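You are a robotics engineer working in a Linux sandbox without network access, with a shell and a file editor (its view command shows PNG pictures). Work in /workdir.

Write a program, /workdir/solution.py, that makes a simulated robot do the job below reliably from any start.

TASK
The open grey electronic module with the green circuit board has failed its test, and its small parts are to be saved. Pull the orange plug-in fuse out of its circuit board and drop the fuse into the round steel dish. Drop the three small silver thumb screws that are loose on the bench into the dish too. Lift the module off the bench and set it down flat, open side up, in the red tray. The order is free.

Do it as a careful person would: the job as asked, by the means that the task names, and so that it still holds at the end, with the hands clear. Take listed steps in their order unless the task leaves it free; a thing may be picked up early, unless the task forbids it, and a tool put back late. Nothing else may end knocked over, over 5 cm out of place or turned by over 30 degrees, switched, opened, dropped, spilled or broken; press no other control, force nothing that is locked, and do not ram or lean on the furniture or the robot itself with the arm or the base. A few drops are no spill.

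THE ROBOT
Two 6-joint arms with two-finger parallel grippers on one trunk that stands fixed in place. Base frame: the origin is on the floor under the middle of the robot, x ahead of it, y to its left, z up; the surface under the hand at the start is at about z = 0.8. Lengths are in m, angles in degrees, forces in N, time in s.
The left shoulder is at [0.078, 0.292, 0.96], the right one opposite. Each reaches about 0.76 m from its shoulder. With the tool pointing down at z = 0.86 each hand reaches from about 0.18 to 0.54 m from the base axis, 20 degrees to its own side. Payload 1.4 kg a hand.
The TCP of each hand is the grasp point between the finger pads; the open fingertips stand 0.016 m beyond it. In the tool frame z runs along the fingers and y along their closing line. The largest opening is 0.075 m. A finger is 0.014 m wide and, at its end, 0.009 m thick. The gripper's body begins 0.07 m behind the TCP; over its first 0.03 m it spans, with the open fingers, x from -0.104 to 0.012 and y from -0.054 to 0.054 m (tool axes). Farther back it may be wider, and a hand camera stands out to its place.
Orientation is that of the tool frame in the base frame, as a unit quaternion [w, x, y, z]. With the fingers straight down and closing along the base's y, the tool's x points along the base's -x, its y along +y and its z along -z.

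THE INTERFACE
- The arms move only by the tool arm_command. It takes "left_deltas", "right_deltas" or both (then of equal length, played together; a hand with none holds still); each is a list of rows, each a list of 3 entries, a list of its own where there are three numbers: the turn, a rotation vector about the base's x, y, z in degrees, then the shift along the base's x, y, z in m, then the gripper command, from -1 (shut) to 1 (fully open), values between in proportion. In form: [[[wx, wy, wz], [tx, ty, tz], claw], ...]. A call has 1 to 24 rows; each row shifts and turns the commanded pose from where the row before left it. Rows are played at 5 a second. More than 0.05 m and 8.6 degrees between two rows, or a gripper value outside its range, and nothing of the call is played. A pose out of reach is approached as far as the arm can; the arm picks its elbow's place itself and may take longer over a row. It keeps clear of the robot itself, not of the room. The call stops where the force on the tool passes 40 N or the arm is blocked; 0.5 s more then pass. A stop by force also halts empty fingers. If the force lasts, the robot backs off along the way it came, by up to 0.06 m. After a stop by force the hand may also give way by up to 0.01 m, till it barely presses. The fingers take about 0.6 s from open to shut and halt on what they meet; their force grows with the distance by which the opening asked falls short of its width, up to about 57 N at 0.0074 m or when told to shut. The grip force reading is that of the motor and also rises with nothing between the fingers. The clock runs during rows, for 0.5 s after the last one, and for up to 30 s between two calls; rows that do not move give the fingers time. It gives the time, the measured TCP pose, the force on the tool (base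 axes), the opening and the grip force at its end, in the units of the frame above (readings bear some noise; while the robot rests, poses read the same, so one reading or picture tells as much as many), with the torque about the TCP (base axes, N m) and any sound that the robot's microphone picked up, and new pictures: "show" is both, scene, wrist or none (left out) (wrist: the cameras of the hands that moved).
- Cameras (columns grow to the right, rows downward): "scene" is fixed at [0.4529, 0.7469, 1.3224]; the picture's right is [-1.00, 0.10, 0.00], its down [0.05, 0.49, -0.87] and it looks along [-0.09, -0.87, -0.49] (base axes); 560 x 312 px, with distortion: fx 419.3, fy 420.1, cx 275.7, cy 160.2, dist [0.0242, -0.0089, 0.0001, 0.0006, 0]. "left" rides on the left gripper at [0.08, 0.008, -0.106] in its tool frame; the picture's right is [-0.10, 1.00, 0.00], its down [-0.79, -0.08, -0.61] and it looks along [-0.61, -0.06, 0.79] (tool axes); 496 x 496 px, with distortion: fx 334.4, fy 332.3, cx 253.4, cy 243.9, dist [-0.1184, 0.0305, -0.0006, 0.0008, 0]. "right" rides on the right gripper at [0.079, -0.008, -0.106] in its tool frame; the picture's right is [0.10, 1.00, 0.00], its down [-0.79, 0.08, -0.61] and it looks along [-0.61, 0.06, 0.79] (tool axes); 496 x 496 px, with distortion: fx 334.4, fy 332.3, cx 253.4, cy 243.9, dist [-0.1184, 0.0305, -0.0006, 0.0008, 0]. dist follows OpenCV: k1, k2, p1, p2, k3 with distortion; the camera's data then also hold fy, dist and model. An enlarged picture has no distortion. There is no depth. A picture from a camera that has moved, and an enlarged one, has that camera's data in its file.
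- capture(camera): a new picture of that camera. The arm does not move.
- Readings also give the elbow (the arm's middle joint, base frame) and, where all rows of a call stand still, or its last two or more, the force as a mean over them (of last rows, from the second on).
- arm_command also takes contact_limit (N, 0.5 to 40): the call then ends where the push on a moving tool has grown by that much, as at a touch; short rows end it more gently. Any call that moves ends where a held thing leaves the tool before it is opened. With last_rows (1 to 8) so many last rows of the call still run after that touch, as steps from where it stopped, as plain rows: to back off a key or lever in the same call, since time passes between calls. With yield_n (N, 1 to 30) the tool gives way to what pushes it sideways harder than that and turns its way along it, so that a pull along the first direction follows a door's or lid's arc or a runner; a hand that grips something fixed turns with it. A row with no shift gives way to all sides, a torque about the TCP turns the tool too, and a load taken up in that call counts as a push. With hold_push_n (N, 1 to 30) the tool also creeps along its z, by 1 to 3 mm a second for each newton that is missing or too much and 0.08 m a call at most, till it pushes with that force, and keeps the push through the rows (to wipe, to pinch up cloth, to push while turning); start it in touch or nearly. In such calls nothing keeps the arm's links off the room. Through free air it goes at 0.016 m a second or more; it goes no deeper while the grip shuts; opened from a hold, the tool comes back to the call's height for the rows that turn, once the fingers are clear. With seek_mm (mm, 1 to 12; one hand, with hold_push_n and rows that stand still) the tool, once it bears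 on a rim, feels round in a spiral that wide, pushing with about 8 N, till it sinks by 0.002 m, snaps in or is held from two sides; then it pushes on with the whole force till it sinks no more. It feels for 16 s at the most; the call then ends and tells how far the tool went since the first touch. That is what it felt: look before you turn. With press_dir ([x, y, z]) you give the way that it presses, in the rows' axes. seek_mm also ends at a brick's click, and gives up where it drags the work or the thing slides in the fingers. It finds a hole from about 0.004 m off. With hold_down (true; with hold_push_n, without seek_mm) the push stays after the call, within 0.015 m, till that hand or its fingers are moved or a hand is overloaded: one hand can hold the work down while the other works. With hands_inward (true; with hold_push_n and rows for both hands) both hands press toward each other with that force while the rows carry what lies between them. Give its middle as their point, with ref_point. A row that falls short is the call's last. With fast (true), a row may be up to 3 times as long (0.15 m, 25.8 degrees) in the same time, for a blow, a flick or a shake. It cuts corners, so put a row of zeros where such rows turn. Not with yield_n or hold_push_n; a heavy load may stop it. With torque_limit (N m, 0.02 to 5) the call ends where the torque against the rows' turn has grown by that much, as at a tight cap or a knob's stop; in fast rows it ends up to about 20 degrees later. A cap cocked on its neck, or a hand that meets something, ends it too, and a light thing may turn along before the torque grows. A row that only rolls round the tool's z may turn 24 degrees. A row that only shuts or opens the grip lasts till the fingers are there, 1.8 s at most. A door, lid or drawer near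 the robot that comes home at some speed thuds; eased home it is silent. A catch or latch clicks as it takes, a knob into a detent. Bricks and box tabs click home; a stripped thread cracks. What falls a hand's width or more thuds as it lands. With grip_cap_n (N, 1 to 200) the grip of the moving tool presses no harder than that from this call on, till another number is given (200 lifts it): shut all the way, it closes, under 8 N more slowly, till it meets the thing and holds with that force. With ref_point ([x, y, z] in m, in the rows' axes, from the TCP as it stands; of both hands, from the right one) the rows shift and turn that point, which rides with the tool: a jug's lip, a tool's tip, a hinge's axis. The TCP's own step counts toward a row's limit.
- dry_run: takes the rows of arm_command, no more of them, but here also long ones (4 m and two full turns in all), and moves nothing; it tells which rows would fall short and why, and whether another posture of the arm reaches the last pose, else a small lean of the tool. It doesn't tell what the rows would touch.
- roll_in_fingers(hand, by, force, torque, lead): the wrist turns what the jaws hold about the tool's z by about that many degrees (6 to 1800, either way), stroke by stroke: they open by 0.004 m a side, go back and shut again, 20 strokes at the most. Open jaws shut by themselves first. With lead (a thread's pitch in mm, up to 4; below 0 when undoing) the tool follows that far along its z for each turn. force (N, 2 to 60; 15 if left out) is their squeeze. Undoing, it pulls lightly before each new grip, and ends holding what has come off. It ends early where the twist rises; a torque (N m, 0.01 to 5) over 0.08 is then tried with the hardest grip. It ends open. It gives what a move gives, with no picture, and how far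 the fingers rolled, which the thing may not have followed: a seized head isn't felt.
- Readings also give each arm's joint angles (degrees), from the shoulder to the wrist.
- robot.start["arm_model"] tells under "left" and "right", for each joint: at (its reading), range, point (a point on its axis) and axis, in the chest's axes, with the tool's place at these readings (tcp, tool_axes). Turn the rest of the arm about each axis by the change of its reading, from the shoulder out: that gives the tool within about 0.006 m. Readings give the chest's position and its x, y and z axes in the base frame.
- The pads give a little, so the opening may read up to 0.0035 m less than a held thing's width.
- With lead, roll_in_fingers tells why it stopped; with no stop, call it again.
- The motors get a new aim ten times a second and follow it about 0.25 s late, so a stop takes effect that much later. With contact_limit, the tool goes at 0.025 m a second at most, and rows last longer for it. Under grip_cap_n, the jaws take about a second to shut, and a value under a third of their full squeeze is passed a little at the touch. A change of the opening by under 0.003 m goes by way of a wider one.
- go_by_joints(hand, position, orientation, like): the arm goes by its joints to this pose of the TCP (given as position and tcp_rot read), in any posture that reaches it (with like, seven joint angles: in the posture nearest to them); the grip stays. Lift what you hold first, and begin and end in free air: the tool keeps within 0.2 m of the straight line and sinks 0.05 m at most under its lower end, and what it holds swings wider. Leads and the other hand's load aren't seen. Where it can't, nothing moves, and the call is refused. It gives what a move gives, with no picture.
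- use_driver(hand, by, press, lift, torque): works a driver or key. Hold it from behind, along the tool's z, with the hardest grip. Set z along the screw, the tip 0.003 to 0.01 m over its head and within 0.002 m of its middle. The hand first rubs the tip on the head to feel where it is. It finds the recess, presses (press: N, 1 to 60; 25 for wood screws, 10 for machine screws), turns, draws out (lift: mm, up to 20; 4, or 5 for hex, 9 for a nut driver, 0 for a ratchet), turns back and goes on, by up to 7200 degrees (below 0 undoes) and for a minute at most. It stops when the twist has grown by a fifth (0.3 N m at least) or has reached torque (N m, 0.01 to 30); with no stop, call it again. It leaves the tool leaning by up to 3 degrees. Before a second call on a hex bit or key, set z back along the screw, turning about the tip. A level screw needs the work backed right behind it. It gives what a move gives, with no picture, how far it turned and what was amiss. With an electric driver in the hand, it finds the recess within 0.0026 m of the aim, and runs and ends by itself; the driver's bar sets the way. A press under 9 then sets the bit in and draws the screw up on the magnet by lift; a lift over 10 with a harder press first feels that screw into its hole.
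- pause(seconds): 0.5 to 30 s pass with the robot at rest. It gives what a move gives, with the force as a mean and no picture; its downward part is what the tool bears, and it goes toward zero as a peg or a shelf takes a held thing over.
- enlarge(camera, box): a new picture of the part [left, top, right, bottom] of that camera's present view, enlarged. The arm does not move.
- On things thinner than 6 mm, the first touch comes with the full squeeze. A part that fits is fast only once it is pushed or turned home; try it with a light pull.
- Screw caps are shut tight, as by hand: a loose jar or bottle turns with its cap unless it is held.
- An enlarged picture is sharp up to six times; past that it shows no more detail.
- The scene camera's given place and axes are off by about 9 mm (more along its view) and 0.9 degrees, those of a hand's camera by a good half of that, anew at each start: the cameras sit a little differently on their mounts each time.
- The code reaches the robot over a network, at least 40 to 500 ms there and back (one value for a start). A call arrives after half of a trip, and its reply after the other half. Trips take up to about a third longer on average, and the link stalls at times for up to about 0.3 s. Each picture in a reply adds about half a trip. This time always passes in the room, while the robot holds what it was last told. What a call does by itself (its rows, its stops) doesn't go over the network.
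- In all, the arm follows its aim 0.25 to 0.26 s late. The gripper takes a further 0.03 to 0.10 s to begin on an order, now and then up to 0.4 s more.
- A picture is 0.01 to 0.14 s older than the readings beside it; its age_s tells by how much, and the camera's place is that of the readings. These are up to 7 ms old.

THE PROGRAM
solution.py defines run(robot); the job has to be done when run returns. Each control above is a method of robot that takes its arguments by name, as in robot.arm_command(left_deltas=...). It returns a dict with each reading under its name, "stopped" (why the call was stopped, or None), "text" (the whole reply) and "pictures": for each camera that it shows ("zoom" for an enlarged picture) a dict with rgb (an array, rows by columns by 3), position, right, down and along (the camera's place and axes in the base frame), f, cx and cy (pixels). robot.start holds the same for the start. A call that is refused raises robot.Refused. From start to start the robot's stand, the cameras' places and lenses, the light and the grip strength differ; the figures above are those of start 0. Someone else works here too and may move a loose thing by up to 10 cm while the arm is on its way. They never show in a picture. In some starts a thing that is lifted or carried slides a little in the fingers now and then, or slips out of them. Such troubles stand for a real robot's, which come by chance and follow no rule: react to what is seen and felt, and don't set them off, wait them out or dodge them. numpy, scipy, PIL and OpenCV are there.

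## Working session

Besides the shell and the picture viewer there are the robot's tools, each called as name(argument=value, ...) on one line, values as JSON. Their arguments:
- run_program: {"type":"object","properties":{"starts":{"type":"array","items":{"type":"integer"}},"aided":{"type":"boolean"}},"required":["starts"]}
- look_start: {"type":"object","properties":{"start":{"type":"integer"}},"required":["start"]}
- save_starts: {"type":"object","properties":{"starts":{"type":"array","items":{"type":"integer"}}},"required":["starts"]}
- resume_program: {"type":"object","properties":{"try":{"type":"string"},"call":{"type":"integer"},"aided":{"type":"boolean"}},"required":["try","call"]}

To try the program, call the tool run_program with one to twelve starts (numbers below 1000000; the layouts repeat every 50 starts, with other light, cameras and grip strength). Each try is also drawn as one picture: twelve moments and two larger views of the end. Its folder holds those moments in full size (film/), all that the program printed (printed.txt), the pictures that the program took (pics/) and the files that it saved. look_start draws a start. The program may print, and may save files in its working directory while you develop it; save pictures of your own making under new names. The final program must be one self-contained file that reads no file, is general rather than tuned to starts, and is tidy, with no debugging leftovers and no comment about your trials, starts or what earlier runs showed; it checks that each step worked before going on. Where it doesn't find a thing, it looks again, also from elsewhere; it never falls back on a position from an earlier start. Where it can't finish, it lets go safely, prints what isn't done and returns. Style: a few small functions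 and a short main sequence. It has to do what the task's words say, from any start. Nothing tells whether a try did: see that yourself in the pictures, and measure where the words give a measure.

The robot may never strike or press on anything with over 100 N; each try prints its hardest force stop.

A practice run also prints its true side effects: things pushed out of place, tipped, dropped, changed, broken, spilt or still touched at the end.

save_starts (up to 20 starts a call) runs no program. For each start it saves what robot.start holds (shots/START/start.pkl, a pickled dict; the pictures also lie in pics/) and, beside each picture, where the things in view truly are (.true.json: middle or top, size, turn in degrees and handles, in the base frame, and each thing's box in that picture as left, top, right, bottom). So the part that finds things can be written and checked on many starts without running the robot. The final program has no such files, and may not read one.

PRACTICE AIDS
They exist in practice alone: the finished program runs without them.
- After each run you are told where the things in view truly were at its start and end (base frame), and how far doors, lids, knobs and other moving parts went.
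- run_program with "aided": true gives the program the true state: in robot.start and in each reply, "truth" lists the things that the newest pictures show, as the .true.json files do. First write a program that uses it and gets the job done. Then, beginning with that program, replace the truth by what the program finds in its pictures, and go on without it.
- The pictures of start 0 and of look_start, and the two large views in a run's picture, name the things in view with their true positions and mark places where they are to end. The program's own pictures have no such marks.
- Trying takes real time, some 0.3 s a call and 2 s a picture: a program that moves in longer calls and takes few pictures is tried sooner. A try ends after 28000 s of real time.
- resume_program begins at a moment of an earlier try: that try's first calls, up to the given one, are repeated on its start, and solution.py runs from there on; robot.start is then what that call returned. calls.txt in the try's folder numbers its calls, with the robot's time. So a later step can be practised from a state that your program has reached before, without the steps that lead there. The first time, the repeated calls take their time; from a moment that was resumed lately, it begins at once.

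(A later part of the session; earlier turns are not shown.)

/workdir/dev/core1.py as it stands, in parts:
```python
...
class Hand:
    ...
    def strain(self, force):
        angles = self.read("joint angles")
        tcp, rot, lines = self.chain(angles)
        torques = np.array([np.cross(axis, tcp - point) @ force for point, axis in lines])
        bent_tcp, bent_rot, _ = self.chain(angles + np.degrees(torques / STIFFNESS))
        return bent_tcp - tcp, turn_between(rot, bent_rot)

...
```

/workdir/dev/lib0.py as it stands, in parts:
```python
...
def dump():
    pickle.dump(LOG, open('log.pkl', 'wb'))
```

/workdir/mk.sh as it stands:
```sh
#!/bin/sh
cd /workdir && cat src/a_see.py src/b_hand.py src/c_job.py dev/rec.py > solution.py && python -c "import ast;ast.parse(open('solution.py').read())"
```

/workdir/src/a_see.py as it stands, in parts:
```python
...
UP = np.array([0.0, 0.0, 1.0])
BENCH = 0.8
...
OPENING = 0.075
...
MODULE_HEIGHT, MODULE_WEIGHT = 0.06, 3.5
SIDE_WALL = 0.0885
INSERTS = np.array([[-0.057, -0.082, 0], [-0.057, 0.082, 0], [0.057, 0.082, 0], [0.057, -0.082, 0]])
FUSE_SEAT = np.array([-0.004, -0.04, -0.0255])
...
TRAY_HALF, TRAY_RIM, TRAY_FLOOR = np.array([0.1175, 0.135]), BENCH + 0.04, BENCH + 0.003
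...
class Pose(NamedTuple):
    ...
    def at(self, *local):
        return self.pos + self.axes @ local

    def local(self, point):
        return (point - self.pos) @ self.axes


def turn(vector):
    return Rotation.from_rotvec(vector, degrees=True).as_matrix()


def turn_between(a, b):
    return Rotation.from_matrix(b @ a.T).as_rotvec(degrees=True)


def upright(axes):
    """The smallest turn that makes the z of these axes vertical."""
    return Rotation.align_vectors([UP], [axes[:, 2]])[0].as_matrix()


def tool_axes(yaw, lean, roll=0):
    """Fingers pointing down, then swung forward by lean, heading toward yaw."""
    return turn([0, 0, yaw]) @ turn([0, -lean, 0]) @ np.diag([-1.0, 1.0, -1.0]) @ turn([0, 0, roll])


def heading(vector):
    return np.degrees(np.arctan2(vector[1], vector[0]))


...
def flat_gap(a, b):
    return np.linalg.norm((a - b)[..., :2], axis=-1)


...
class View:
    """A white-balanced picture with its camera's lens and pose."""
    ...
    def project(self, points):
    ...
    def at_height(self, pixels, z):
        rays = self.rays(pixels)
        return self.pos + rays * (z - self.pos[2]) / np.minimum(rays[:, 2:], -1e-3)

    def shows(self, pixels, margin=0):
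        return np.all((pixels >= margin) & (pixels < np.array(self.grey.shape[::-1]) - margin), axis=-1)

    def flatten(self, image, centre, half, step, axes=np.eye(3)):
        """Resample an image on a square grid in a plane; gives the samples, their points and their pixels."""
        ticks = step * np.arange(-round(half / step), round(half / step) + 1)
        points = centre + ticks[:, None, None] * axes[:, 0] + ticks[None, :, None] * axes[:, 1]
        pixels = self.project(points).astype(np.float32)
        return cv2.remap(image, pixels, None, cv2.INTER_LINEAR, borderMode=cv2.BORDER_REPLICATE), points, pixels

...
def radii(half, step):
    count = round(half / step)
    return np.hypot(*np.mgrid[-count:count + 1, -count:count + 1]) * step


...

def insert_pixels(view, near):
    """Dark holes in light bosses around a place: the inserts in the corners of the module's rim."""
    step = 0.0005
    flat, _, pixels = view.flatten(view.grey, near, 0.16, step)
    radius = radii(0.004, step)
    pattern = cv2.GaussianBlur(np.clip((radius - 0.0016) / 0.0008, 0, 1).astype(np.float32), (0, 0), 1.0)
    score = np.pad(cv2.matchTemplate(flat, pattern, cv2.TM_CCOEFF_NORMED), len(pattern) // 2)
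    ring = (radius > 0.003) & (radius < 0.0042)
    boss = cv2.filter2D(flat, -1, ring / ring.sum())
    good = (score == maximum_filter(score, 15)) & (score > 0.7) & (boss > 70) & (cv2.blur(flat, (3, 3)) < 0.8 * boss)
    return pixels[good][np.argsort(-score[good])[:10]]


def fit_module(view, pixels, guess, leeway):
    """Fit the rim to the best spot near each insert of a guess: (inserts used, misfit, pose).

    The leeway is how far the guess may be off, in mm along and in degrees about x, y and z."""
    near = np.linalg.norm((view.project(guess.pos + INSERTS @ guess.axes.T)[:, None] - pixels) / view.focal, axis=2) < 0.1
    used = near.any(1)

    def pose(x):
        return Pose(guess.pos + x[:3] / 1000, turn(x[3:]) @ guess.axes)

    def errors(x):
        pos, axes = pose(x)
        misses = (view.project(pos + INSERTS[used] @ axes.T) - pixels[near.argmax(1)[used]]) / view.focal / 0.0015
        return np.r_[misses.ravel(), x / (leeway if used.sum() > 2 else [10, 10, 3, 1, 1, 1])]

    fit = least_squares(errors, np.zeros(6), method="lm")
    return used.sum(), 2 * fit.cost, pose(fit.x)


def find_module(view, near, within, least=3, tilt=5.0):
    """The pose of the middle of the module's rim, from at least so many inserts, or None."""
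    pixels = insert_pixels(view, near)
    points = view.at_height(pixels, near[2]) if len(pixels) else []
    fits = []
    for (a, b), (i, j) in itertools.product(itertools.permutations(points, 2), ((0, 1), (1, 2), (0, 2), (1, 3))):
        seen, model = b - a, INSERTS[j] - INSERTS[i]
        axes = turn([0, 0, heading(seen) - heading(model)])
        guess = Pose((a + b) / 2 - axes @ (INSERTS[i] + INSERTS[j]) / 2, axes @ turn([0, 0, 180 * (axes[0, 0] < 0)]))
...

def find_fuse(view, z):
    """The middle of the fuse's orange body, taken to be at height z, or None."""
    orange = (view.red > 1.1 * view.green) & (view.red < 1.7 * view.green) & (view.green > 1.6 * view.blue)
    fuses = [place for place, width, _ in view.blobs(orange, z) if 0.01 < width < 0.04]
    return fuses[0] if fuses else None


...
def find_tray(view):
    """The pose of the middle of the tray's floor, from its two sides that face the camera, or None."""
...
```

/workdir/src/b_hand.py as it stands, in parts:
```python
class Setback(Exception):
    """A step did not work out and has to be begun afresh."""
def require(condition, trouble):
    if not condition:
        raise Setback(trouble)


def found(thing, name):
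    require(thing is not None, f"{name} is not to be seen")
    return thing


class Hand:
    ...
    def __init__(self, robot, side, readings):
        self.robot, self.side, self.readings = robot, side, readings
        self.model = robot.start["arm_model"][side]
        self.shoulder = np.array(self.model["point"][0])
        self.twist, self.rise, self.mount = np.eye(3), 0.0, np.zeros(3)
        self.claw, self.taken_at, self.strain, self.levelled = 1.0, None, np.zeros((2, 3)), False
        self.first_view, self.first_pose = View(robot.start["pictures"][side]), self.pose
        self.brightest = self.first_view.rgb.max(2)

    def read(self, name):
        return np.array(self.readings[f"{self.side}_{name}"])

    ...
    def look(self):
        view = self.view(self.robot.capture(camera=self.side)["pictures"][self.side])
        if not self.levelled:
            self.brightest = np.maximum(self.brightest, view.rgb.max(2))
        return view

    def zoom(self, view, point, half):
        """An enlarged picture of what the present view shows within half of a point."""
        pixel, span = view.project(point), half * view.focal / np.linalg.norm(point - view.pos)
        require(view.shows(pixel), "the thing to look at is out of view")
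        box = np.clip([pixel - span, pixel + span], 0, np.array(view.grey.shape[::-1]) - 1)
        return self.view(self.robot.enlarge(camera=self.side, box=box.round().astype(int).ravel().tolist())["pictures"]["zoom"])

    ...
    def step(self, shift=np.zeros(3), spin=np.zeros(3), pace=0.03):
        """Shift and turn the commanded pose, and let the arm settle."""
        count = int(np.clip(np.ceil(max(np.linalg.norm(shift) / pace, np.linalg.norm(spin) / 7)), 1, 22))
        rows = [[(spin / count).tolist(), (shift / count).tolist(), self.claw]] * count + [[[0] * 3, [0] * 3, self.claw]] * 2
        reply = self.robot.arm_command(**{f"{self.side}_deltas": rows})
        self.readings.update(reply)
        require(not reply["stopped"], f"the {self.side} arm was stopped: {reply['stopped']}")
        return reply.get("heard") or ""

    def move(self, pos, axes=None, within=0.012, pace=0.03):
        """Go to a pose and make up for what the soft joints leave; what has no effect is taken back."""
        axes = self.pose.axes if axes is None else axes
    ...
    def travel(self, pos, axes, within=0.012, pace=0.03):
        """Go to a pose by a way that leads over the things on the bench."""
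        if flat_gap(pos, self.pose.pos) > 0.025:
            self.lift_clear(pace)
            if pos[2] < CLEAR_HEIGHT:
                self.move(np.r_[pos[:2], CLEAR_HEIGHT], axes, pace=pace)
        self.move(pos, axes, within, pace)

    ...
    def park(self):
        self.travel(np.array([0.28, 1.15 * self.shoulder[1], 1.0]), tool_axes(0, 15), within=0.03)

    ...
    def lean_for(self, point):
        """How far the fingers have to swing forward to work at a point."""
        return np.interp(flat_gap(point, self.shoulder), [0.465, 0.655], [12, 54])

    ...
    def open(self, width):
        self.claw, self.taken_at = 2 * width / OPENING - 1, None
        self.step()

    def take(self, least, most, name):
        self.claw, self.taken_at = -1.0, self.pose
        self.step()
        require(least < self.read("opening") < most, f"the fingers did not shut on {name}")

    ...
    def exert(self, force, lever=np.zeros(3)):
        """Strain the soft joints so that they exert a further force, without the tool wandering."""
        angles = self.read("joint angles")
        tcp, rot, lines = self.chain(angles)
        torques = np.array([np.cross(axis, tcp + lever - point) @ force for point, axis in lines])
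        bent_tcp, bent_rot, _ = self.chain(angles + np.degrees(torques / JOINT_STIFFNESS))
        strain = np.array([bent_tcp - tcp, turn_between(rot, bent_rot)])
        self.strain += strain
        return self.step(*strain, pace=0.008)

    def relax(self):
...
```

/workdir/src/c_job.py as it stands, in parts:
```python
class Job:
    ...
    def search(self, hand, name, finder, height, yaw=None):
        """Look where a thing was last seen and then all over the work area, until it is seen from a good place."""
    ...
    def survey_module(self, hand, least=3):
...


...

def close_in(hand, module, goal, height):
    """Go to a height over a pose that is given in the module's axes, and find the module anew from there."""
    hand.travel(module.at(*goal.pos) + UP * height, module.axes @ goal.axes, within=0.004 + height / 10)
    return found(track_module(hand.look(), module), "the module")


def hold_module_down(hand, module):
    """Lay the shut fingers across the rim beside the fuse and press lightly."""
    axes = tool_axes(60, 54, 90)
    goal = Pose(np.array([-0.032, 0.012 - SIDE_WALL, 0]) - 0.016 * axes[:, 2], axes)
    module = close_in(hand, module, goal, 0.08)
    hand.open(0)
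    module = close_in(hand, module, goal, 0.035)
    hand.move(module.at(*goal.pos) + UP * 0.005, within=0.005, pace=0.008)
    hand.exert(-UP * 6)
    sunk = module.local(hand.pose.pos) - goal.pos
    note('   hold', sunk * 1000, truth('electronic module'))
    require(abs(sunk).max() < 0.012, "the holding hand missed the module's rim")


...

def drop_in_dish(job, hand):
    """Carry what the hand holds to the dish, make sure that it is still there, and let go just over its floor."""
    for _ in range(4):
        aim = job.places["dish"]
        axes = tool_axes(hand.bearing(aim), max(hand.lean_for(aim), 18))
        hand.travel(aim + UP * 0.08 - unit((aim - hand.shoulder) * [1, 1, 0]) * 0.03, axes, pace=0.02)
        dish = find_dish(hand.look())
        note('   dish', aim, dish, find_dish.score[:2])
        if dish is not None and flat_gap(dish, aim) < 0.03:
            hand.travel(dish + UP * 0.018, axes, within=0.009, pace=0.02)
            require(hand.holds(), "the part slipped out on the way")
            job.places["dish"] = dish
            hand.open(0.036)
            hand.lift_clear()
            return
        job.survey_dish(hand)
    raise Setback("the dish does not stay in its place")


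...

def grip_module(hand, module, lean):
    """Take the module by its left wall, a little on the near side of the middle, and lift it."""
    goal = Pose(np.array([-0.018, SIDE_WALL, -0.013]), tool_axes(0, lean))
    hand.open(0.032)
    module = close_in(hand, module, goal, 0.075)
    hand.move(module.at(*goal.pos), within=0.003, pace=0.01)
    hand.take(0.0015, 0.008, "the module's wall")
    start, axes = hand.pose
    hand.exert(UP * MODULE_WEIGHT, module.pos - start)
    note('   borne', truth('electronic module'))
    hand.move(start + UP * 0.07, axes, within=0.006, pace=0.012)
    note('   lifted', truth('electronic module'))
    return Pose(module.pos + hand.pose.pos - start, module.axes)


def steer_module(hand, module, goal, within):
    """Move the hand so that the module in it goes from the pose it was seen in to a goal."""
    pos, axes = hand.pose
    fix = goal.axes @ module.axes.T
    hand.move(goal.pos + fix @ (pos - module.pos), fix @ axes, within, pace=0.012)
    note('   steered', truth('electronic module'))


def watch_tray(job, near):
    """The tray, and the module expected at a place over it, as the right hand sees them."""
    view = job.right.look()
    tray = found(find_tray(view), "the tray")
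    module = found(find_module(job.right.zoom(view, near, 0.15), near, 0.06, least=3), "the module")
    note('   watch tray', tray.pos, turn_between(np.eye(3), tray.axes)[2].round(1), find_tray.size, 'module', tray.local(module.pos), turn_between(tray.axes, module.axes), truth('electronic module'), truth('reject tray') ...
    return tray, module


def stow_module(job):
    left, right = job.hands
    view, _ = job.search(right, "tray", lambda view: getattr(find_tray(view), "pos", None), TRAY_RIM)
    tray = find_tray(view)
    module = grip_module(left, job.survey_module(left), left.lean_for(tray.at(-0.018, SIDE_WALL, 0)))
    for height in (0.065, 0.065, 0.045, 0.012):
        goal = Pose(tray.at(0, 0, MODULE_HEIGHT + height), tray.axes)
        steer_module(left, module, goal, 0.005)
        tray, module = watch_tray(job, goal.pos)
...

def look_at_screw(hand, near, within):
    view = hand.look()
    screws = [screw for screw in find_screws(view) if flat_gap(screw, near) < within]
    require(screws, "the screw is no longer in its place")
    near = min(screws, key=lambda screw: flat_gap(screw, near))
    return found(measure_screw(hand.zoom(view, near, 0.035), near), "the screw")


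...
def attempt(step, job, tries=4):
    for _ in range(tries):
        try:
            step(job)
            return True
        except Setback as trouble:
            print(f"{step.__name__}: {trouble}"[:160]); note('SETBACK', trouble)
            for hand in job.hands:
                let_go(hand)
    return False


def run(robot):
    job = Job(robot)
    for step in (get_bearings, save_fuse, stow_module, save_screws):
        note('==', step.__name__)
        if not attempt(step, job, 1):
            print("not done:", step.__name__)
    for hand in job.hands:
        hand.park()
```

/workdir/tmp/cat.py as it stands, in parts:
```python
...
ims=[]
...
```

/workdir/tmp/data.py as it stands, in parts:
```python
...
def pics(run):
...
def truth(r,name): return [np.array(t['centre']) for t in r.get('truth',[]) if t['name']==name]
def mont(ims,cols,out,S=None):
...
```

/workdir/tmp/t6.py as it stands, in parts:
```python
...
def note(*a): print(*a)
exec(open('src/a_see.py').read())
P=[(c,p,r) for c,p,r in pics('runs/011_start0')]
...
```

View /workdir/tmp/a.png

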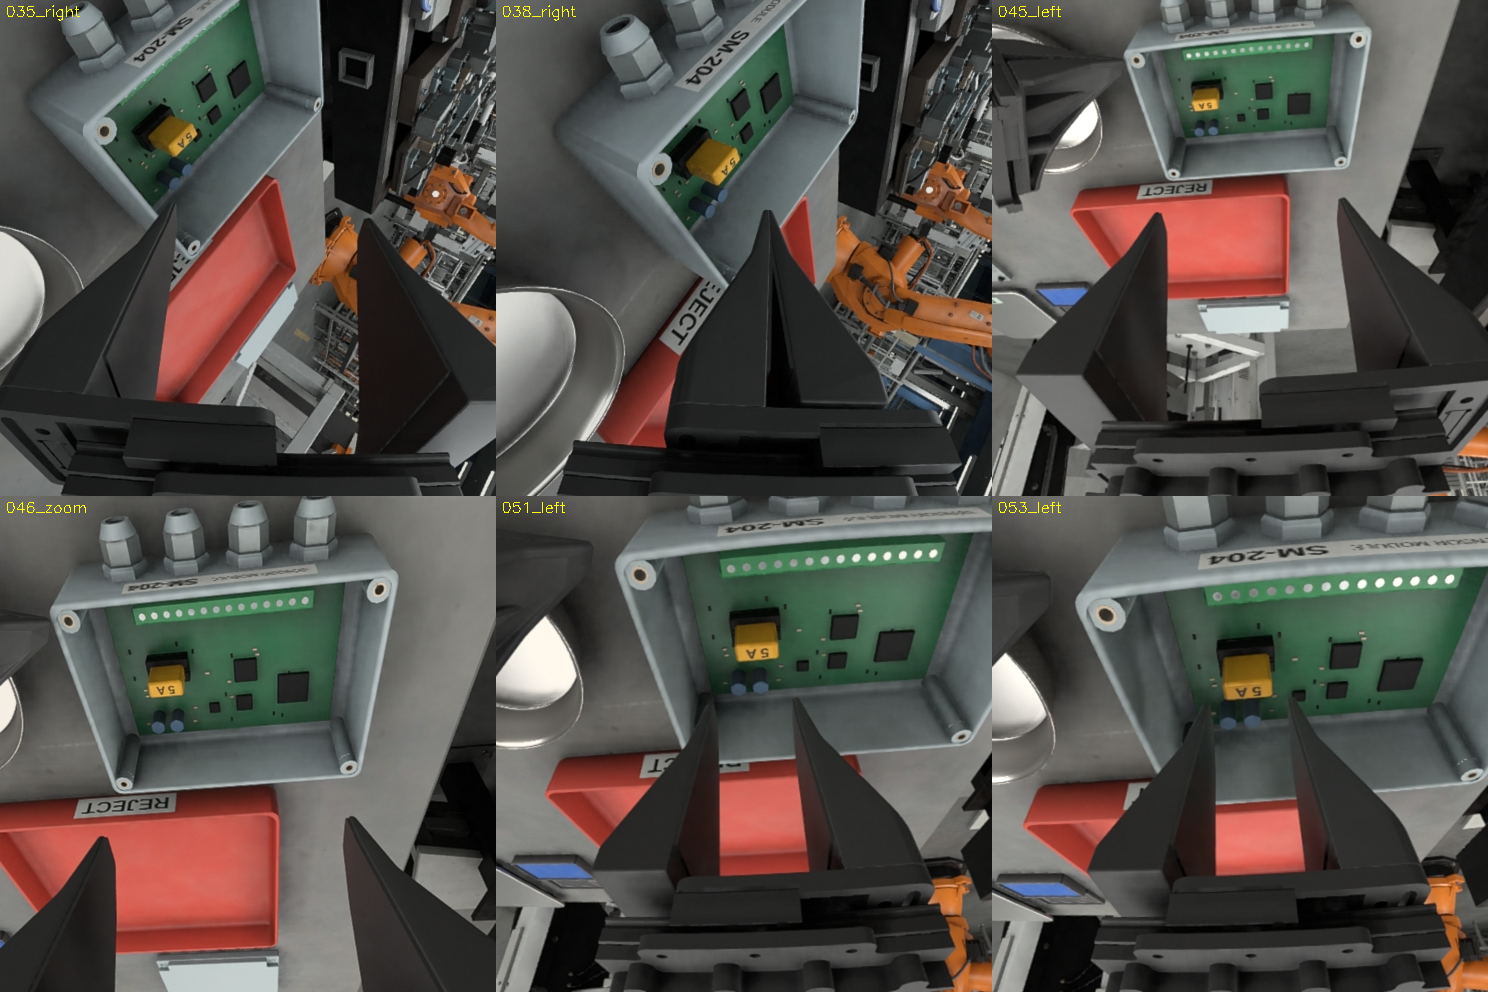

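```bash
cd /workdir && cat > tmp/t7.py <<'EOF'
import sys; sys.path.insert(0,'tmp')
from data import *
def note(*a): pass
exec(open('src/a_see.py').read())
rows=[];crops=[]
for run in sorted(glob.glob('runs/01[0-3]_*')+glob.glob('runs/009_*')):
    last=None
    for k,(c,p,r) in enumerate(pics(run)):
        t=truth(r,'electronic module')
        if c=='scene' or not t: continue
        v=View(p); near=t[0]+[0.012,0,0.03]
        step = 0.0005
        flat, pts, pixels = v.flatten(v.grey, near, 0.16, step)
        tint=v.flatten(v.tint, near, 0.16, step)[0]
        radius = radii(0.004, step)
        pattern = cv2.GaussianBlur(np.clip((radius - 0.0016) / 0.0008, 0, 1).astype(np.float32), (0, 0), 1.0)
        score = np.pad(cv2.matchTemplate(flat, pattern, cv2.TM_CCOEFF_NORMED), len(pattern) // 2)
        ring = (radius > 0.003) & (radius < 0.0042)
        boss = cv2.filter2D(flat, -1, ring / ring.sum())
        low=cv2.erode(flat,ring.astype(np.uint8))
        tr=cv2.filter2D(tint,-1,ring/ring.sum())
        g=(score == maximum_filter(score, 15)) & (score > 0.7)&(boss>70)& (cv2.blur(flat, (3, 3)) < 0.8 * boss)
        for i,j in np.argwhere(g):
            if min(i,j)<20 or max(i,j)>620: continue
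            rows.append((score[i,j],low[i,j]/boss[i,j],tr[i,j],c=='zoom',v.shows(pixels[i,j],1))); crops.append(v.flatten(v.rgb,pts[i,j],0.012,step)[0])
rows=np.array(rows); print(len(rows))
pickle.dump((rows,crops),open('tmp/ins.pkl','wb'))
o=np.argsort(rows[:,0]); sel=o[rows[o,0]<0.86]; sel=sel[np.linspace(0,len(sel)-1,200).astype(int)]
ims=[]
for i in sel:
    im=cv2.resize(np.clip(crops[i],0,255).astype(np.uint8),(72,72)); cv2.putText(im,"%d %d"%(rows[i,0]*100,rows[i,1]*100),(1,10),0,0.38,(255,255,0),1); ims.append(im)
mont(ims,20,'tmp/a.png')
EOF
python tmp/t7.py; P=runs/013_start3/pics; python tmp/cat.py tmp/b.png 2 496 $(ls $P/*.png | sed -n '32,33p')
```

```text
1796
```

View /workdir/tmp/a.png

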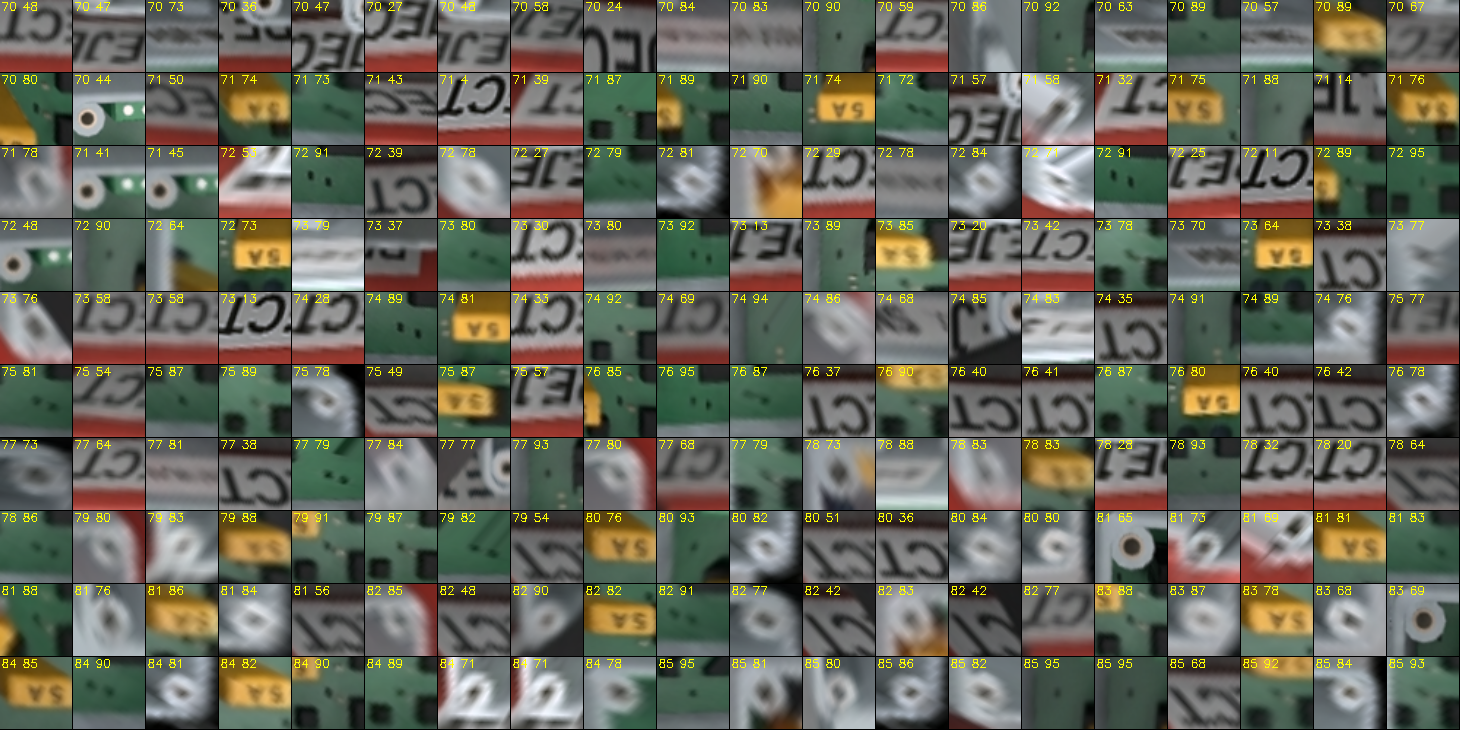

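View /workdir/tmp/b.png

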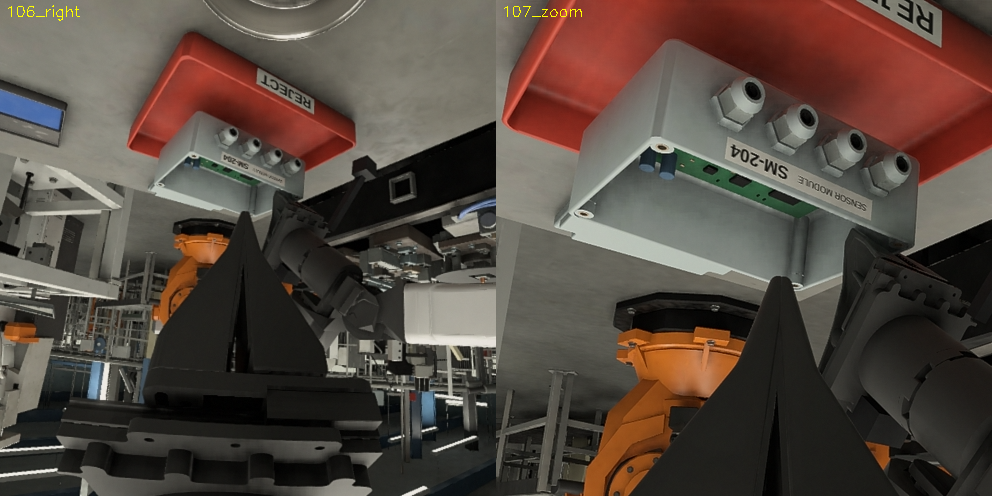

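```bash
cd /workdir && grep -A12 -E '"name": "(plug-in fuse|lid thumb screw)"' shots/0/pics/*scene*.true.json | tr -d ' \n' | cut -c1-420; echo; python - <<'EOF'
a=open('src/a_see.py').read()
old=a[a.index('def insert_pixels'):a.index('def find_fuse')]
new='''def insert_pixels(view, near):
    """Dark holes in plain grey bosses around a place, clearest first: the inserts in the corners of the module's rim."""
    step = 0.0005
    flat, _, pixels = view.flatten(view.rgb, near, 0.16, step)
    grey, radius = flat.mean(2), radii(0.004, step)
    pattern = cv2.GaussianBlur(np.clip((radius - 0.0016) / 0.0008, 0, 1).astype(np.float32), (0, 0), 1.0)
    score = np.pad(cv2.matchTemplate(grey, pattern, cv2.TM_CCOEFF_NORMED), len(pattern) // 2)
    ring = (radius > 0.003) & (radius < 0.0042)
    boss, colour = (cv2.filter2D(image, -1, ring / ring.sum()) for image in (grey, np.ptp(flat, axis=2)))
    plain = (boss > 70) & (colour < 0.2 * boss) & (cv2.erode(grey, ring.astype(np.uint8)) > 0.62 * boss)
    good = plain & (score == maximum_filter(score, 15)) & (score > 0.72) & (cv2.blur(grey, (3, 3)) < 0.8 * boss)
    return pixels[good][np.argsort(-score[good])[:8]]


def fit_module(view, pairs, guess, leeway):
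    """The misfit and the pose of the rim with these (insert, pixel) pairs.

    The leeway is how far the guess may be off, in mm along and in degrees about x, y and z."""
    inserts, pixels = (np.array(column) for column in zip(*pairs))

    def pose(x):
        return Pose(guess.pos + x[:3] / 1000, turn(x[3:]) @ guess.axes)

    def errors(x):
        pos, axes = pose(x)
        return np.r_[((view.project(pos + inserts @ axes.T) - pixels) / view.focal).ravel() / 0.0015, x / leeway]

    fit = least_squares(errors, np.zeros(6), method="lm")
    return 2 * fit.cost, pose(fit.x)


def pair_inserts(view, pixels, guess):
    """Each insert of a guessed pose with the clearest spot near it."""
    near = np.linalg.norm((view.project(guess.pos + INSERTS @ guess.axes.T)[:, None] - pixels) / view.focal, axis=2) < 0.1
    return [(insert, pixels[row.argmax()]) for insert, row in zip(INSERTS, near) if row.any()]


def find_module(view, near, within, least=3, tilt=5.0):
    """The pose of the middle of the module's rim, from at least so many inserts, or None."""
    pixels = insert_pixels(view, near)
    points = view.at_height(pixels, near[2]) if len(pixels) else []
    fits = []
    for (a, b), (i, j) in itertools.product(itertools.permutations(points, 2), ((0, 1), (1, 2), (0, 2), (1, 3))):
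        seen, model = b - a, INSERTS[j] - INSERTS[i]
        axes = turn([0, 0, heading(seen) - heading(model)])
        guess = Pose((a + b) / 2 - axes @ (INSERTS[i] + INSERTS[j]) / 2, axes @ turn([0, 0, 180 * (axes[0, 0] < 0)]))
        pairs = pair_inserts(view, pixels, guess)
        if abs(np.linalg.norm(seen) / np.linalg.norm(model) - 1) < 0.2 and flat_gap(guess.pos, near) < within and len(pairs) >= least:
            misfit, pose = fit_module(view, pairs, guess, [50, 50, 15, tilt, tilt, 15])
            fits += [(-len(pairs), misfit, pose)] * int(misfit < 20)
    return min(fits, key=lambda fit: fit[:2])[2] if fits else None


def track_module(view, module, least=2, loose=False):
    """The module's pose in a new picture if it is about where it was, else None. Stray spots are left out."""
    pairs = pair_inserts(view, insert_pixels(view, module.pos), module)
    for count in range(len(pairs), least - 1, -1):
        leeway = [12, 12, 10, 3, 3, 3] if loose and count > 2 else [10, 10, 3, 1, 1, 1]
        fits = [fit_module(view, some, module, leeway) for some in itertools.combinations(pairs, count)]
        misfit, pose = min(fits, key=lambda fit: fit[0])
        note('   track', count, round(misfit, 1), pose.pos, turn_between(np.eye(3), pose.axes).round(1))
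        if misfit < 16:
            return pose
    return None


'''
a=a.replace(old,new)
open('src/a_see.py','w').write(a)

b=open('src/b_hand.py').read()
b=b.replace('''        self.readings.update(reply)
        require(not reply["stopped"], f"the {self.side} arm was stopped: {reply['stopped']}")
        return reply.get("heard") or ""
''','''        self.readings.update(reply)
        self.heard += reply.get("heard") or ""
        if reply["stopped"]:
            self.strain[:] = 0
            raise Setback(f"the {self.side} arm {reply['stopped']}")
''')
b=b.replace("        return self.step(*strain, pace=0.008)\n","        self.step(*strain, pace=0.008)\n")
b=b.replace("self.claw, self.taken_at, self.strain, self.levelled = 1.0, None, np.zeros((2, 3)), False","self.claw, self.taken_at, self.heard, self.strain, self.levelled = 1.0, None, \"\", np.zeros((2, 3)), False")
b=b.replace("self.claw, self.taken_at = -1.0, self.pose","self.claw, self.taken_at, self.heard = -1.0, self.pose, \"\"")
open('src/b_hand.py','w').write(b)

c=open('src/c_job.py').read()
old=c[c.index('def close_in'):c.index('def drop_in_dish')]
new='''def close_in(hand, module, goal, height, least=2, loose=False):
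    """Go to a height over a pose that is given in the module's axes, and find the module anew from there."""
    hand.travel(module.at(*goal.pos) + UP * height, module.axes @ goal.axes, within=0.004 + height / 10)
    return found(track_module(hand.look(), module, least, loose), "the module")


def hold_module_down(hand, module):
    """Lay the shut fingers across the rim beside the fuse and press lightly."""
    axes = tool_axes(60, 54, 90)
    goal = Pose(np.array([-0.032, 0.012 - SIDE_WALL, 0]) - 0.016 * axes[:, 2], axes)
    hand.open(OPENING)
    module = close_in(hand, module, Pose(goal.pos, tool_axes(60, 42, 90)), 0.075, least=3, loose=True)
    hand.open(0)
    module = close_in(hand, module, goal, 0.04)
    hand.move(module.at(*goal.pos) + UP * 0.005, within=0.005, pace=0.008)
    hand.exert(-UP * 6)
    off = module.local(hand.pose.pos) - goal.pos
    note('   hold', off * 1000, truth('electronic module'))
    require(abs(off).max() < 0.01 and off[2] > -0.006, "the holding hand missed the module's rim")


def pull_fuse(hand, module):
    axes = tool_axes(0, hand.lean_for(module.pos))
    goal = Pose(FUSE_SEAT + UP * 0.0085 - axes @ [-0.004, 0, 0.004], axes)
    hand.open(0.033)
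    for height, least in ((0.06, 2), (0.028, 1)):
        module = close_in(hand, module, goal, height, least)
    fuse = found(find_fuse(hand.look(), module.at(*FUSE_SEAT)[2]), "the fuse")
    note('   fuse', (module.local(fuse) - FUSE_SEAT) * 1000)
    require(flat_gap(fuse, module.at(*FUSE_SEAT)) < 0.008, "the fuse is not in its holder")
    hand.move(module.at(*goal.pos), within=0.0025, pace=0.01)
    hand.take(0.017, 0.025, "the fuse")
    start, axes = hand.pose
    for _ in range(10):
        if "pop" not in hand.heard and hand.pose.pos[2] < start[2] + 0.012:
            hand.exert(UP * 2)
    if "pop" not in hand.heard:
        require(hand.pose.pos[2] > start[2] + 0.012, "the fuse does not come out")
        seen = found(track_module(hand.look(), module, least=1), "the module")
        require(np.linalg.norm(seen.pos - module.pos) < 0.004, "the module comes up with the fuse")
    hand.strain[:] = 0
    hand.move(start + UP * 0.06, axes, pace=0.012)


'''
c=c.replace(old,new)
old=c[c.index('def grip_module'):c.index('def look_at_screw')]
new='''def grip_module(hand, module, lean):
    """Take the module by its left wall, a little on the near side of the middle, and lift it; gives its pose."""
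    goal = Pose(np.array([-0.018, SIDE_WALL, -0.014]), tool_axes(0, lean))
    hand.open(0.032)
    module = close_in(hand, module, goal, 0.075, loose=True)
    hand.move(module.at(*goal.pos), within=0.004, pace=0.01)
    hand.take(0.0015, 0.008, "the module's wall")
    hand.exert(UP * MODULE_WEIGHT, module.pos - hand.pose.pos)
    return steer_module(hand, module, Pose(np.r_[module.pos[:2], BENCH + MODULE_HEIGHT + 0.07], upright(module.axes) @ module.axes))


def steer_module(hand, module, goal):
    """Move the hand so that the module in it goes from the pose it was seen in toward a goal; gives the pose reached."""
    before = hand.pose
    fix = goal.axes @ module.axes.T
    hand.move(goal.pos + fix @ (before.pos - module.pos), fix @ before.axes, within=0.006, pace=0.012)
    note('   steered', truth('electronic module'))
    return Pose(hand.pose.at(*before.local(module.pos)), hand.pose.axes @ before.axes.T @ module.axes)


def watch_tray(hand, module):
    """The tray and the module over it as the free hand sees them; the module as expected where it is hidden."""
    view = hand.look()
    tray = found(find_tray(view), "the tray")
    close = hand.zoom(view, module.pos, 0.15)
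    module = track_module(close, module, loose=True) or find_module(close, module.pos, 0.05, tilt=15) or module
    note('   watch tray', tray.pos, turn_between(np.eye(3), tray.axes)[2].round(1), find_tray.size, 'module', tray.local(module.pos), turn_between(tray.axes, module.axes).round(1), truth('electronic module'))
    return tray, module


def stow_module(job):
    left, right = job.hands
    view, _ = job.search(right, "tray", lambda view: getattr(find_tray(view), "pos", None), TRAY_RIM + 0.025)
    tray = find_tray(view)
    module = grip_module(left, job.survey_module(left), left.lean_for(tray.at(-0.018, SIDE_WALL, 0)))
    for height in (0.065, 0.06, 0.045, 0.012):
        tray, module = watch_tray(right, steer_module(left, module, Pose(tray.at(0, 0, MODULE_HEIGHT + height), tray.axes)))
    left.step(UP * (TRAY_FLOOR + MODULE_HEIGHT - module.pos[2] - 0.003), pace=0.005)
    left.relax()
    note('   down', truth('electronic module'))
    left.open(0.025)
    note('   open', truth('electronic module'))
    left.move(left.pose.pos + [-0.01, 0, 0.06], pace=0.015)
    left.park()
    job.places["module"] = watch_tray(right, Pose(tray.at(0, 0, MODULE_HEIGHT), tray.axes))[1].pos


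'''
c=c.replace(old,new)
c=c.replace("attempt(step, job, 1)","attempt(step, job, 3)")
c=c.replace('print(f"{step.__name__}: {trouble}"[:160])','print(f"{step.__name__}: {trouble}"[:110])')
open('src/c_job.py','w').write(c)
EOF
./mk.sh
cat > tmp/t8.py <<'EOF'
import sys; sys.path.insert(0,'tmp')
from data import *
def note(*a): pass
exec(open('src/a_see.py').read())
from collections import Counter
for kind in ('zoom','left','right'):
  cnt=Counter()
  for run in sorted(glob.glob('runs/01[0-3]_*')+glob.glob('runs/009_*')):
    for k,(c,p,r) in enumerate(pics(run)):
        t=truth(r,'electronic module')
        if c!=kind or not t: continue
        v=View(p); near=t[0]+[0.012,0,0.03]
        px=insert_pixels(v,near); pr=pair_inserts(v,px,Pose(near,np.eye(3)))
        cnt[(len(px),len(pr))]+=1
  print(kind,sorted(cnt.items()))
EOF
python tmp/t8.py
```

```text
{"time_s":0.0,"things":[{"name":"electronicmodule","centre":[0.388,0.22,0.83],"size":[0.18,0.154,0.06],"yaw":-90.0,"tilt":0,"foot_top_z":[0.8,0.86],"box":[243,217,345,320]},{"name":"plug-infuse","centre":[0.396,0.18,0.828],"size":[0.022,0.01,0.029],"yaw":-90.0,"tilt":0,"foot_top_z":[0.813,0.842],"box":[281,241,288,258]},{"name":"steelpartsdish","centre":[0.38,0.01,0.821],"size":[0.15,0.146,0.042],"yaw":-90.0,"tilt":0

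zoom [((0, 0), 89), ((1, 1), 1), ((2, 2), 1), ((3, 3), 5), ((4, 4), 63), ((5, 4), 1)]
left [((0, 0), 4), ((1, 1), 11), ((2, 1), 2), ((2, 2), 25), ((3, 2), 7), ((3, 3), 16), ((4, 3), 4), ((4, 4), 23), ((5, 4), 9), ((6, 4), 1)]
right [((0, 0), 111), ((1, 1), 47), ((2, 0), 3), ((2, 1), 3), ((2, 2), 43), ((3, 0), 1), ((3, 1), 2), ((3, 2), 4), ((3, 3), 43), ((4, 1), 2), ((4, 2), 1), ((4, 3), 11), ((4, 4), 50), ((5, 1), 1), ((5, 2), 3), ((5, 3), 2), ((5, 4), 5), ((6, 4), 3)]
```

run_program(starts=[0,3,11,12,13,14], aided=true)

```text
start 0: the program ran to its end; ended at 313 s after 229 calls; force stops 0; side effects: none; picture: runs/014_start0/film.png
truly, at the start (base frame, m): electronic module middle [0.388, 0.22, 0.83], turned -90.0 degrees; plug-in fuse middle [0.396, 0.18, 0.828], turned -90.0 degrees; steel parts dish middle [0.38, 0.01, 0.821], turned -90.0 degrees; lid thumb screw middle [0.33, -0.12, 0.813], turned -90.0 degrees; lid thumb screw middle [0.41, -0.13, 0.813], turned -90.0 degrees; lid thumb screw middle [0.49, -0.11, 0.813], turned -90.0 degrees; reject tray middle [0.63, 0.12, 0.82], turned -90.0 degrees; left bench drawer middle [0.37, -0.1, 0.675], slid to 0.0 (shut 0.0, open 0.36); red nest clamp middle [0.61, -0.529, 1.022], turned to 95.0 degrees (shut -2.0, open 95.0); record card middle [0.53, -0.66, 0.8], turned -87.0 degrees; bench scale tare button middle [0.772, -0.411, 0.819], slid to -0.0 (shut 0.0, open 0.002); ink pad middle [0.81, -0.165, 0.808], turned -90.0 degrees; rubber stamp middle [0.68, -0.63, 0.839], turned -90.0 degrees
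truly, at the end (base frame, m): electronic module middle [0.615, 0.121, 0.834], turned -90.0 degrees; plug-in fuse middle [0.364, 0.02, 0.819], turned -136.0 degrees; steel parts dish middle [0.38, 0.01, 0.821], turned -90.0 degrees; lid thumb screw middle [0.363, -0.022, 0.82], turned -55.0 degrees; lid thumb screw middle [0.4, -0.008, 0.82], turned 154.0 degrees; lid thumb screw middle [0.385, -0.004, 0.827], turned 61.0 degrees; reject tray middle [0.63, 0.12, 0.82], turned -90.0 degrees; red nest clamp middle [0.61, -0.529, 1.022], turned to 95.0 degrees (shut -2.0, open 95.0)
truly, parts that move: left bench drawer slides from 0 (shut) to 360 (open) mm: 0 at the start, 0 to 0 on the way, 0 at the end; red nest clamp turns from -2 (shut) to 95 (open) degrees: 95 at the start, 95 to 95 on the way, 95 at the end; bench scale tare button slides from 0 (shut) to 2 (open) mm: -0 at the start, -0 to -0 on the way, -0 at the end
save_fuse: the module is not to be seen
save_fuse: the module is not to be seen
stow_module: the left hand did not get to its place

start 3: the program ran to its end; ended at 193 s after 122 calls; force stops 0; side effects: module is still touched; picture: runs/014_start3/film.png
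truly, at the start (base frame, m): electronic module middle [0.488, 0.17, 0.83], turned -90.0 degrees; plug-in fuse middle [0.496, 0.13, 0.828], turned -90.0 degrees; steel parts dish middle [0.48, -0.04, 0.821], turned -90.0 degrees; lid thumb screw middle [0.43, -0.17, 0.813], turned -90.0 degrees; lid thumb screw middle [0.51, -0.18, 0.813], turned -90.0 degrees; lid thumb screw middle [0.59, -0.16, 0.813], turned -90.0 degrees; reject tray middle [0.73, 0.07, 0.82], turned -90.0 degrees; left bench drawer middle [0.47, -0.15, 0.675], slid to 0.0 (shut 0.0, open 0.36)
truly, at the end (base frame, m): electronic module middle [0.701, 0.073, 0.855], turned -92.0 degrees; plug-in fuse middle [0.48, -0.041, 0.819], turned -134.0 degrees; steel parts dish middle [0.48, -0.04, 0.821], turned -90.0 degrees; lid thumb screw middle [0.43, -0.17, 0.813], turned -90.0 degrees; lid thumb screw middle [0.51, -0.18, 0.813], turned -90.0 degrees; lid thumb screw middle [0.59, -0.16, 0.813], turned -90.0 degrees; reject tray middle [0.73, 0.07, 0.82], turned -90.0 degrees; module lid middle [0.99, 0.12, 0.81], turned -90.0 degrees; ink pad middle [0.91, -0.215, 0.808], turned -90.0 degrees
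truly, parts that move: left bench drawer slides from 0 (shut) to 360 (open) mm: 0 at the start, 0 to 0 on the way, 0 at the end
stow_module: the left hand did not get to its place
stow_module: the left hand did not get to its place
CRASH Setback('the left hand did not get to its place')

start 11: the program ran to its end; ended at 226 s after 175 calls; force stops 0; side effects: none; picture: runs/014_start11/film.png
truly, at the start (base frame, m): electronic module middle [0.438, 0.17, 0.83], turned -90.0 degrees; plug-in fuse middle [0.446, 0.13, 0.828], turned -90.0 degrees; steel parts dish middle [0.43, -0.04, 0.821], turned -90.0 degrees; lid thumb screw middle [0.38, -0.17, 0.813], turned -90.0 degrees; lid thumb screw middle [0.46, -0.18, 0.813], turned -90.0 degrees; lid thumb screw middle [0.54, -0.16, 0.813], turned -90.0 degrees; reject tray middle [0.68, 0.07, 0.82], turned -90.0 degrees; red nest clamp middle [0.66, -0.579, 1.022], turned to 95.0 degrees (shut -2.0, open 95.0)
truly, at the end (base frame, m): electronic module middle [0.664, 0.071, 0.834], turned -89.0 degrees; plug-in fuse middle [0.672, 0.031, 0.832], turned -89.0 degrees; steel parts dish middle [0.43, -0.04, 0.821], turned -90.0 degrees; lid thumb screw middle [0.394, -0.051, 0.82], turned -85.0 degrees; lid thumb screw middle [0.438, -0.045, 0.82], turned 131.0 degrees; lid thumb screw middle [0.449, -0.021, 0.827], turned -21.0 degrees; reject tray middle [0.68, 0.07, 0.82], turned -90.0 degrees; left bench drawer middle [0.42, -0.15, 0.675], slid to 0.0 (shut 0.0, open 0.36); red nest clamp middle [0.66, -0.579, 1.022], turned to 95.0 degrees (shut -2.0, open 95.0)
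truly, parts that move: red nest clamp turns from -2 (shut) to 95 (open) degrees: 95 at the start, 95 to 95 on the way, 95 at the end; left bench drawer slides from 0 (shut) to 360 (open) mm: 0 at the start, 0 to 0 on the way, 0 at the end; contact pins slides from 0 (shut) to 2 (open) mm: -0 at the start, -0 to -0 on the way, -0 at the end; bench scale tare button slides from 0 (shut) to 2 (open) mm: -0 at the start, -0 to -0 on the way, -0 at the end
save_fuse: the module is not to be seen
save_fuse: the module is not to be seen
save_fuse: the module is not to be seen
not done: save_fuse

start 12: the program ran to its end; ended at 245 s after 173 calls; force stops 0; side effects: none; picture: runs/014_start12/film.png
truly, at the start (base frame, m): electronic module middle [0.388, 0.22, 0.83], turned -90.0 degrees; plug-in fuse middle [0.396, 0.18, 0.828], turned -90.0 degrees; steel parts dish middle [0.38, 0.01, 0.821], turned -90.0 degrees; lid thumb screw middle [0.33, -0.12, 0.813], turned -90.0 degrees; lid thumb screw middle [0.41, -0.13, 0.813], turned -90.0 degrees; lid thumb screw middle [0.49, -0.11, 0.813], turned -90.0 degrees; reject tray middle [0.63, 0.12, 0.82], turned -90.0 degrees; left bench drawer middle [0.37, -0.1, 0.675], slid to 0.0 (shut 0.0, open 0.36); red nest clamp middle [0.61, -0.529, 1.022], turned to 95.0 degrees (shut -2.0, open 95.0); ink pad middle [0.81, -0.165, 0.808], turned -90.0 degrees; rubber stamp middle [0.68, -0.63, 0.839], turned -90.0 degrees
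truly, at the end (base frame, m): electronic module middle [0.611, 0.118, 0.834], turned -90.0 degrees; plug-in fuse middle [0.619, 0.078, 0.832], turned -90.0 degrees; steel parts dish middle [0.38, 0.01, 0.821], turned -90.0 degrees; lid thumb screw middle [0.371, 0.018, 0.82], turned -61.0 degrees; lid thumb screw middle [0.402, -0.005, 0.82], turned -28.0 degrees; lid thumb screw middle [0.373, 0.001, 0.82], turned -53.0 degrees; reject tray middle [0.63, 0.12, 0.82], turned -90.0 degrees; red nest clamp middle [0.61, -0.529, 1.022], turned to 95.0 degrees (shut -2.0, open 95.0)
truly, parts that move: left bench drawer slides from 0 (shut) to 360 (open) mm: 0 at the start, 0 to 0 on the way, 0 at the end; red nest clamp turns from -2 (shut) to 95 (open) degrees: 95 at the start, 95 to 95 on the way, 95 at the end
save_fuse: the module is not to be seen
save_fuse: the module is not to be seen
save_fuse: the module is not to be seen
not done: save_fuse

start 13: the program ran to its end; ended at 320 s after 240 calls; force stops 0; side effects: none; picture: runs/014_start13/film.png
truly, at the start (base frame, m): electronic module middle [0.438, 0.12, 0.83], turned -90.0 degrees; plug-in fuse middle [0.446, 0.08, 0.828], turned -90.0 degrees; steel parts dish middle [0.43, -0.09, 0.821], turned -90.0 degrees; lid thumb screw middle [0.38, -0.22, 0.813], turned -90.0 degrees; lid thumb screw middle [0.46, -0.23, 0.813], turned -90.0 degrees; lid thumb screw middle [0.54, -0.21, 0.813], turned -90.0 degrees; reject tray middle [0.68, 0.02, 0.82], turned -90.0 degrees; left bench drawer middle [0.42, -0.2, 0.675], slid to 0.0 (shut 0.0, open 0.36)
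truly, at the end (base frame, m): electronic module middle [0.667, 0.019, 0.834], turned -89.0 degrees; plug-in fuse middle [0.44, -0.101, 0.819], turned -135.0 degrees; steel parts dish middle [0.43, -0.09, 0.821], turned -90.0 degrees; lid thumb screw middle [0.409, -0.095, 0.827], turned -146.0 degrees; lid thumb screw middle [0.4, -0.121, 0.82], turned -45.0 degrees; lid thumb screw middle [0.434, -0.065, 0.82], turned -119.0 degrees; reject tray middle [0.68, 0.02, 0.82], turned -90.0 degrees; left bench drawer middle [0.42, -0.2, 0.675], slid to 0.0 (shut 0.0, open 0.36)
truly, parts that move: left bench drawer slides from 0 (shut) to 360 (open) mm: 0 at the start, 0 to 0 on the way, 0 at the end; contact pins slides from 0 (shut) to 2 (open) mm: -0 at the start, -0 to -0 on the way, -0 at the end; bench scale tare button slides from 0 (shut) to 2 (open) mm: -0 at the start, -0 to -0 on the way, -0 at the end; red nest clamp turns from -2 (shut) to 95 (open) degrees: 95 at the start, 95 to 95 on the way, 95 at the end
save_fuse: the fuse is not to be seen
save_fuse: the fuse is not to be seen
save_fuse: the fuse is not to be seen
not done: save_fuse

start 14: the program ran to its end; ended at 240 s after 189 calls; force stops 0; side effects: none; picture: runs/014_start14/film.png
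truly, at the start (base frame, m): electronic module middle [0.438, 0.22, 0.83], turned -90.0 degrees; plug-in fuse middle [0.446, 0.18, 0.828], turned -90.0 degrees; steel parts dish middle [0.43, 0.01, 0.821], turned -90.0 degrees; lid thumb screw middle [0.38, -0.12, 0.813], turned -90.0 degrees; lid thumb screw middle [0.46, -0.13, 0.813], turned -90.0 degrees; lid thumb screw middle [0.54, -0.11, 0.813], turned -90.0 degrees; reject tray middle [0.68, 0.12, 0.82], turned -90.0 degrees; contact pins middle [0.66, -0.37, 0.816], slid to -0.0 (shut 0.0, open 0.002); left bench drawer middle [0.42, -0.1, 0.675], slid to 0.0 (shut 0.0, open 0.36); red nest clamp middle [0.66, -0.529, 1.022], turned to 95.0 degrees (shut -2.0, open 95.0)
truly, at the end (base frame, m): electronic module middle [0.662, 0.119, 0.834], turned -89.0 degrees; plug-in fuse middle [0.432, 0.006, 0.819], turned -115.0 degrees; steel parts dish middle [0.43, 0.01, 0.821], turned -90.0 degrees; lid thumb screw middle [0.402, -0.027, 0.82], turned -40.0 degrees; lid thumb screw middle [0.432, 0.001, 0.837], turned -25.0 degrees; lid thumb screw middle [0.436, 0.02, 0.824], turned -34.0 degrees; reject tray middle [0.68, 0.12, 0.82], turned -90.0 degrees; contact pins middle [0.66, -0.37, 0.816], slid to -0.0 (shut 0.0, open 0.002); red nest clamp middle [0.66, -0.529, 1.022], turned to 95.0 degrees (shut -2.0, open 95.0); left bench drawer middle [0.42, -0.1, 0.675], slid to 0.0 (shut 0.0, open 0.36)
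truly, parts that move: contact pins slides from 0 (shut) to 2 (open) mm: -0 at the start, -0 to -0 on the way, -0 at the end; left bench drawer slides from 0 (shut) to 360 (open) mm: 0 at the start, 0 to 0 on the way, 0 at the end; red nest clamp turns from -2 (shut) to 95 (open) degrees: 95 at the start, 95 to 95 on the way, 95 at the end
```

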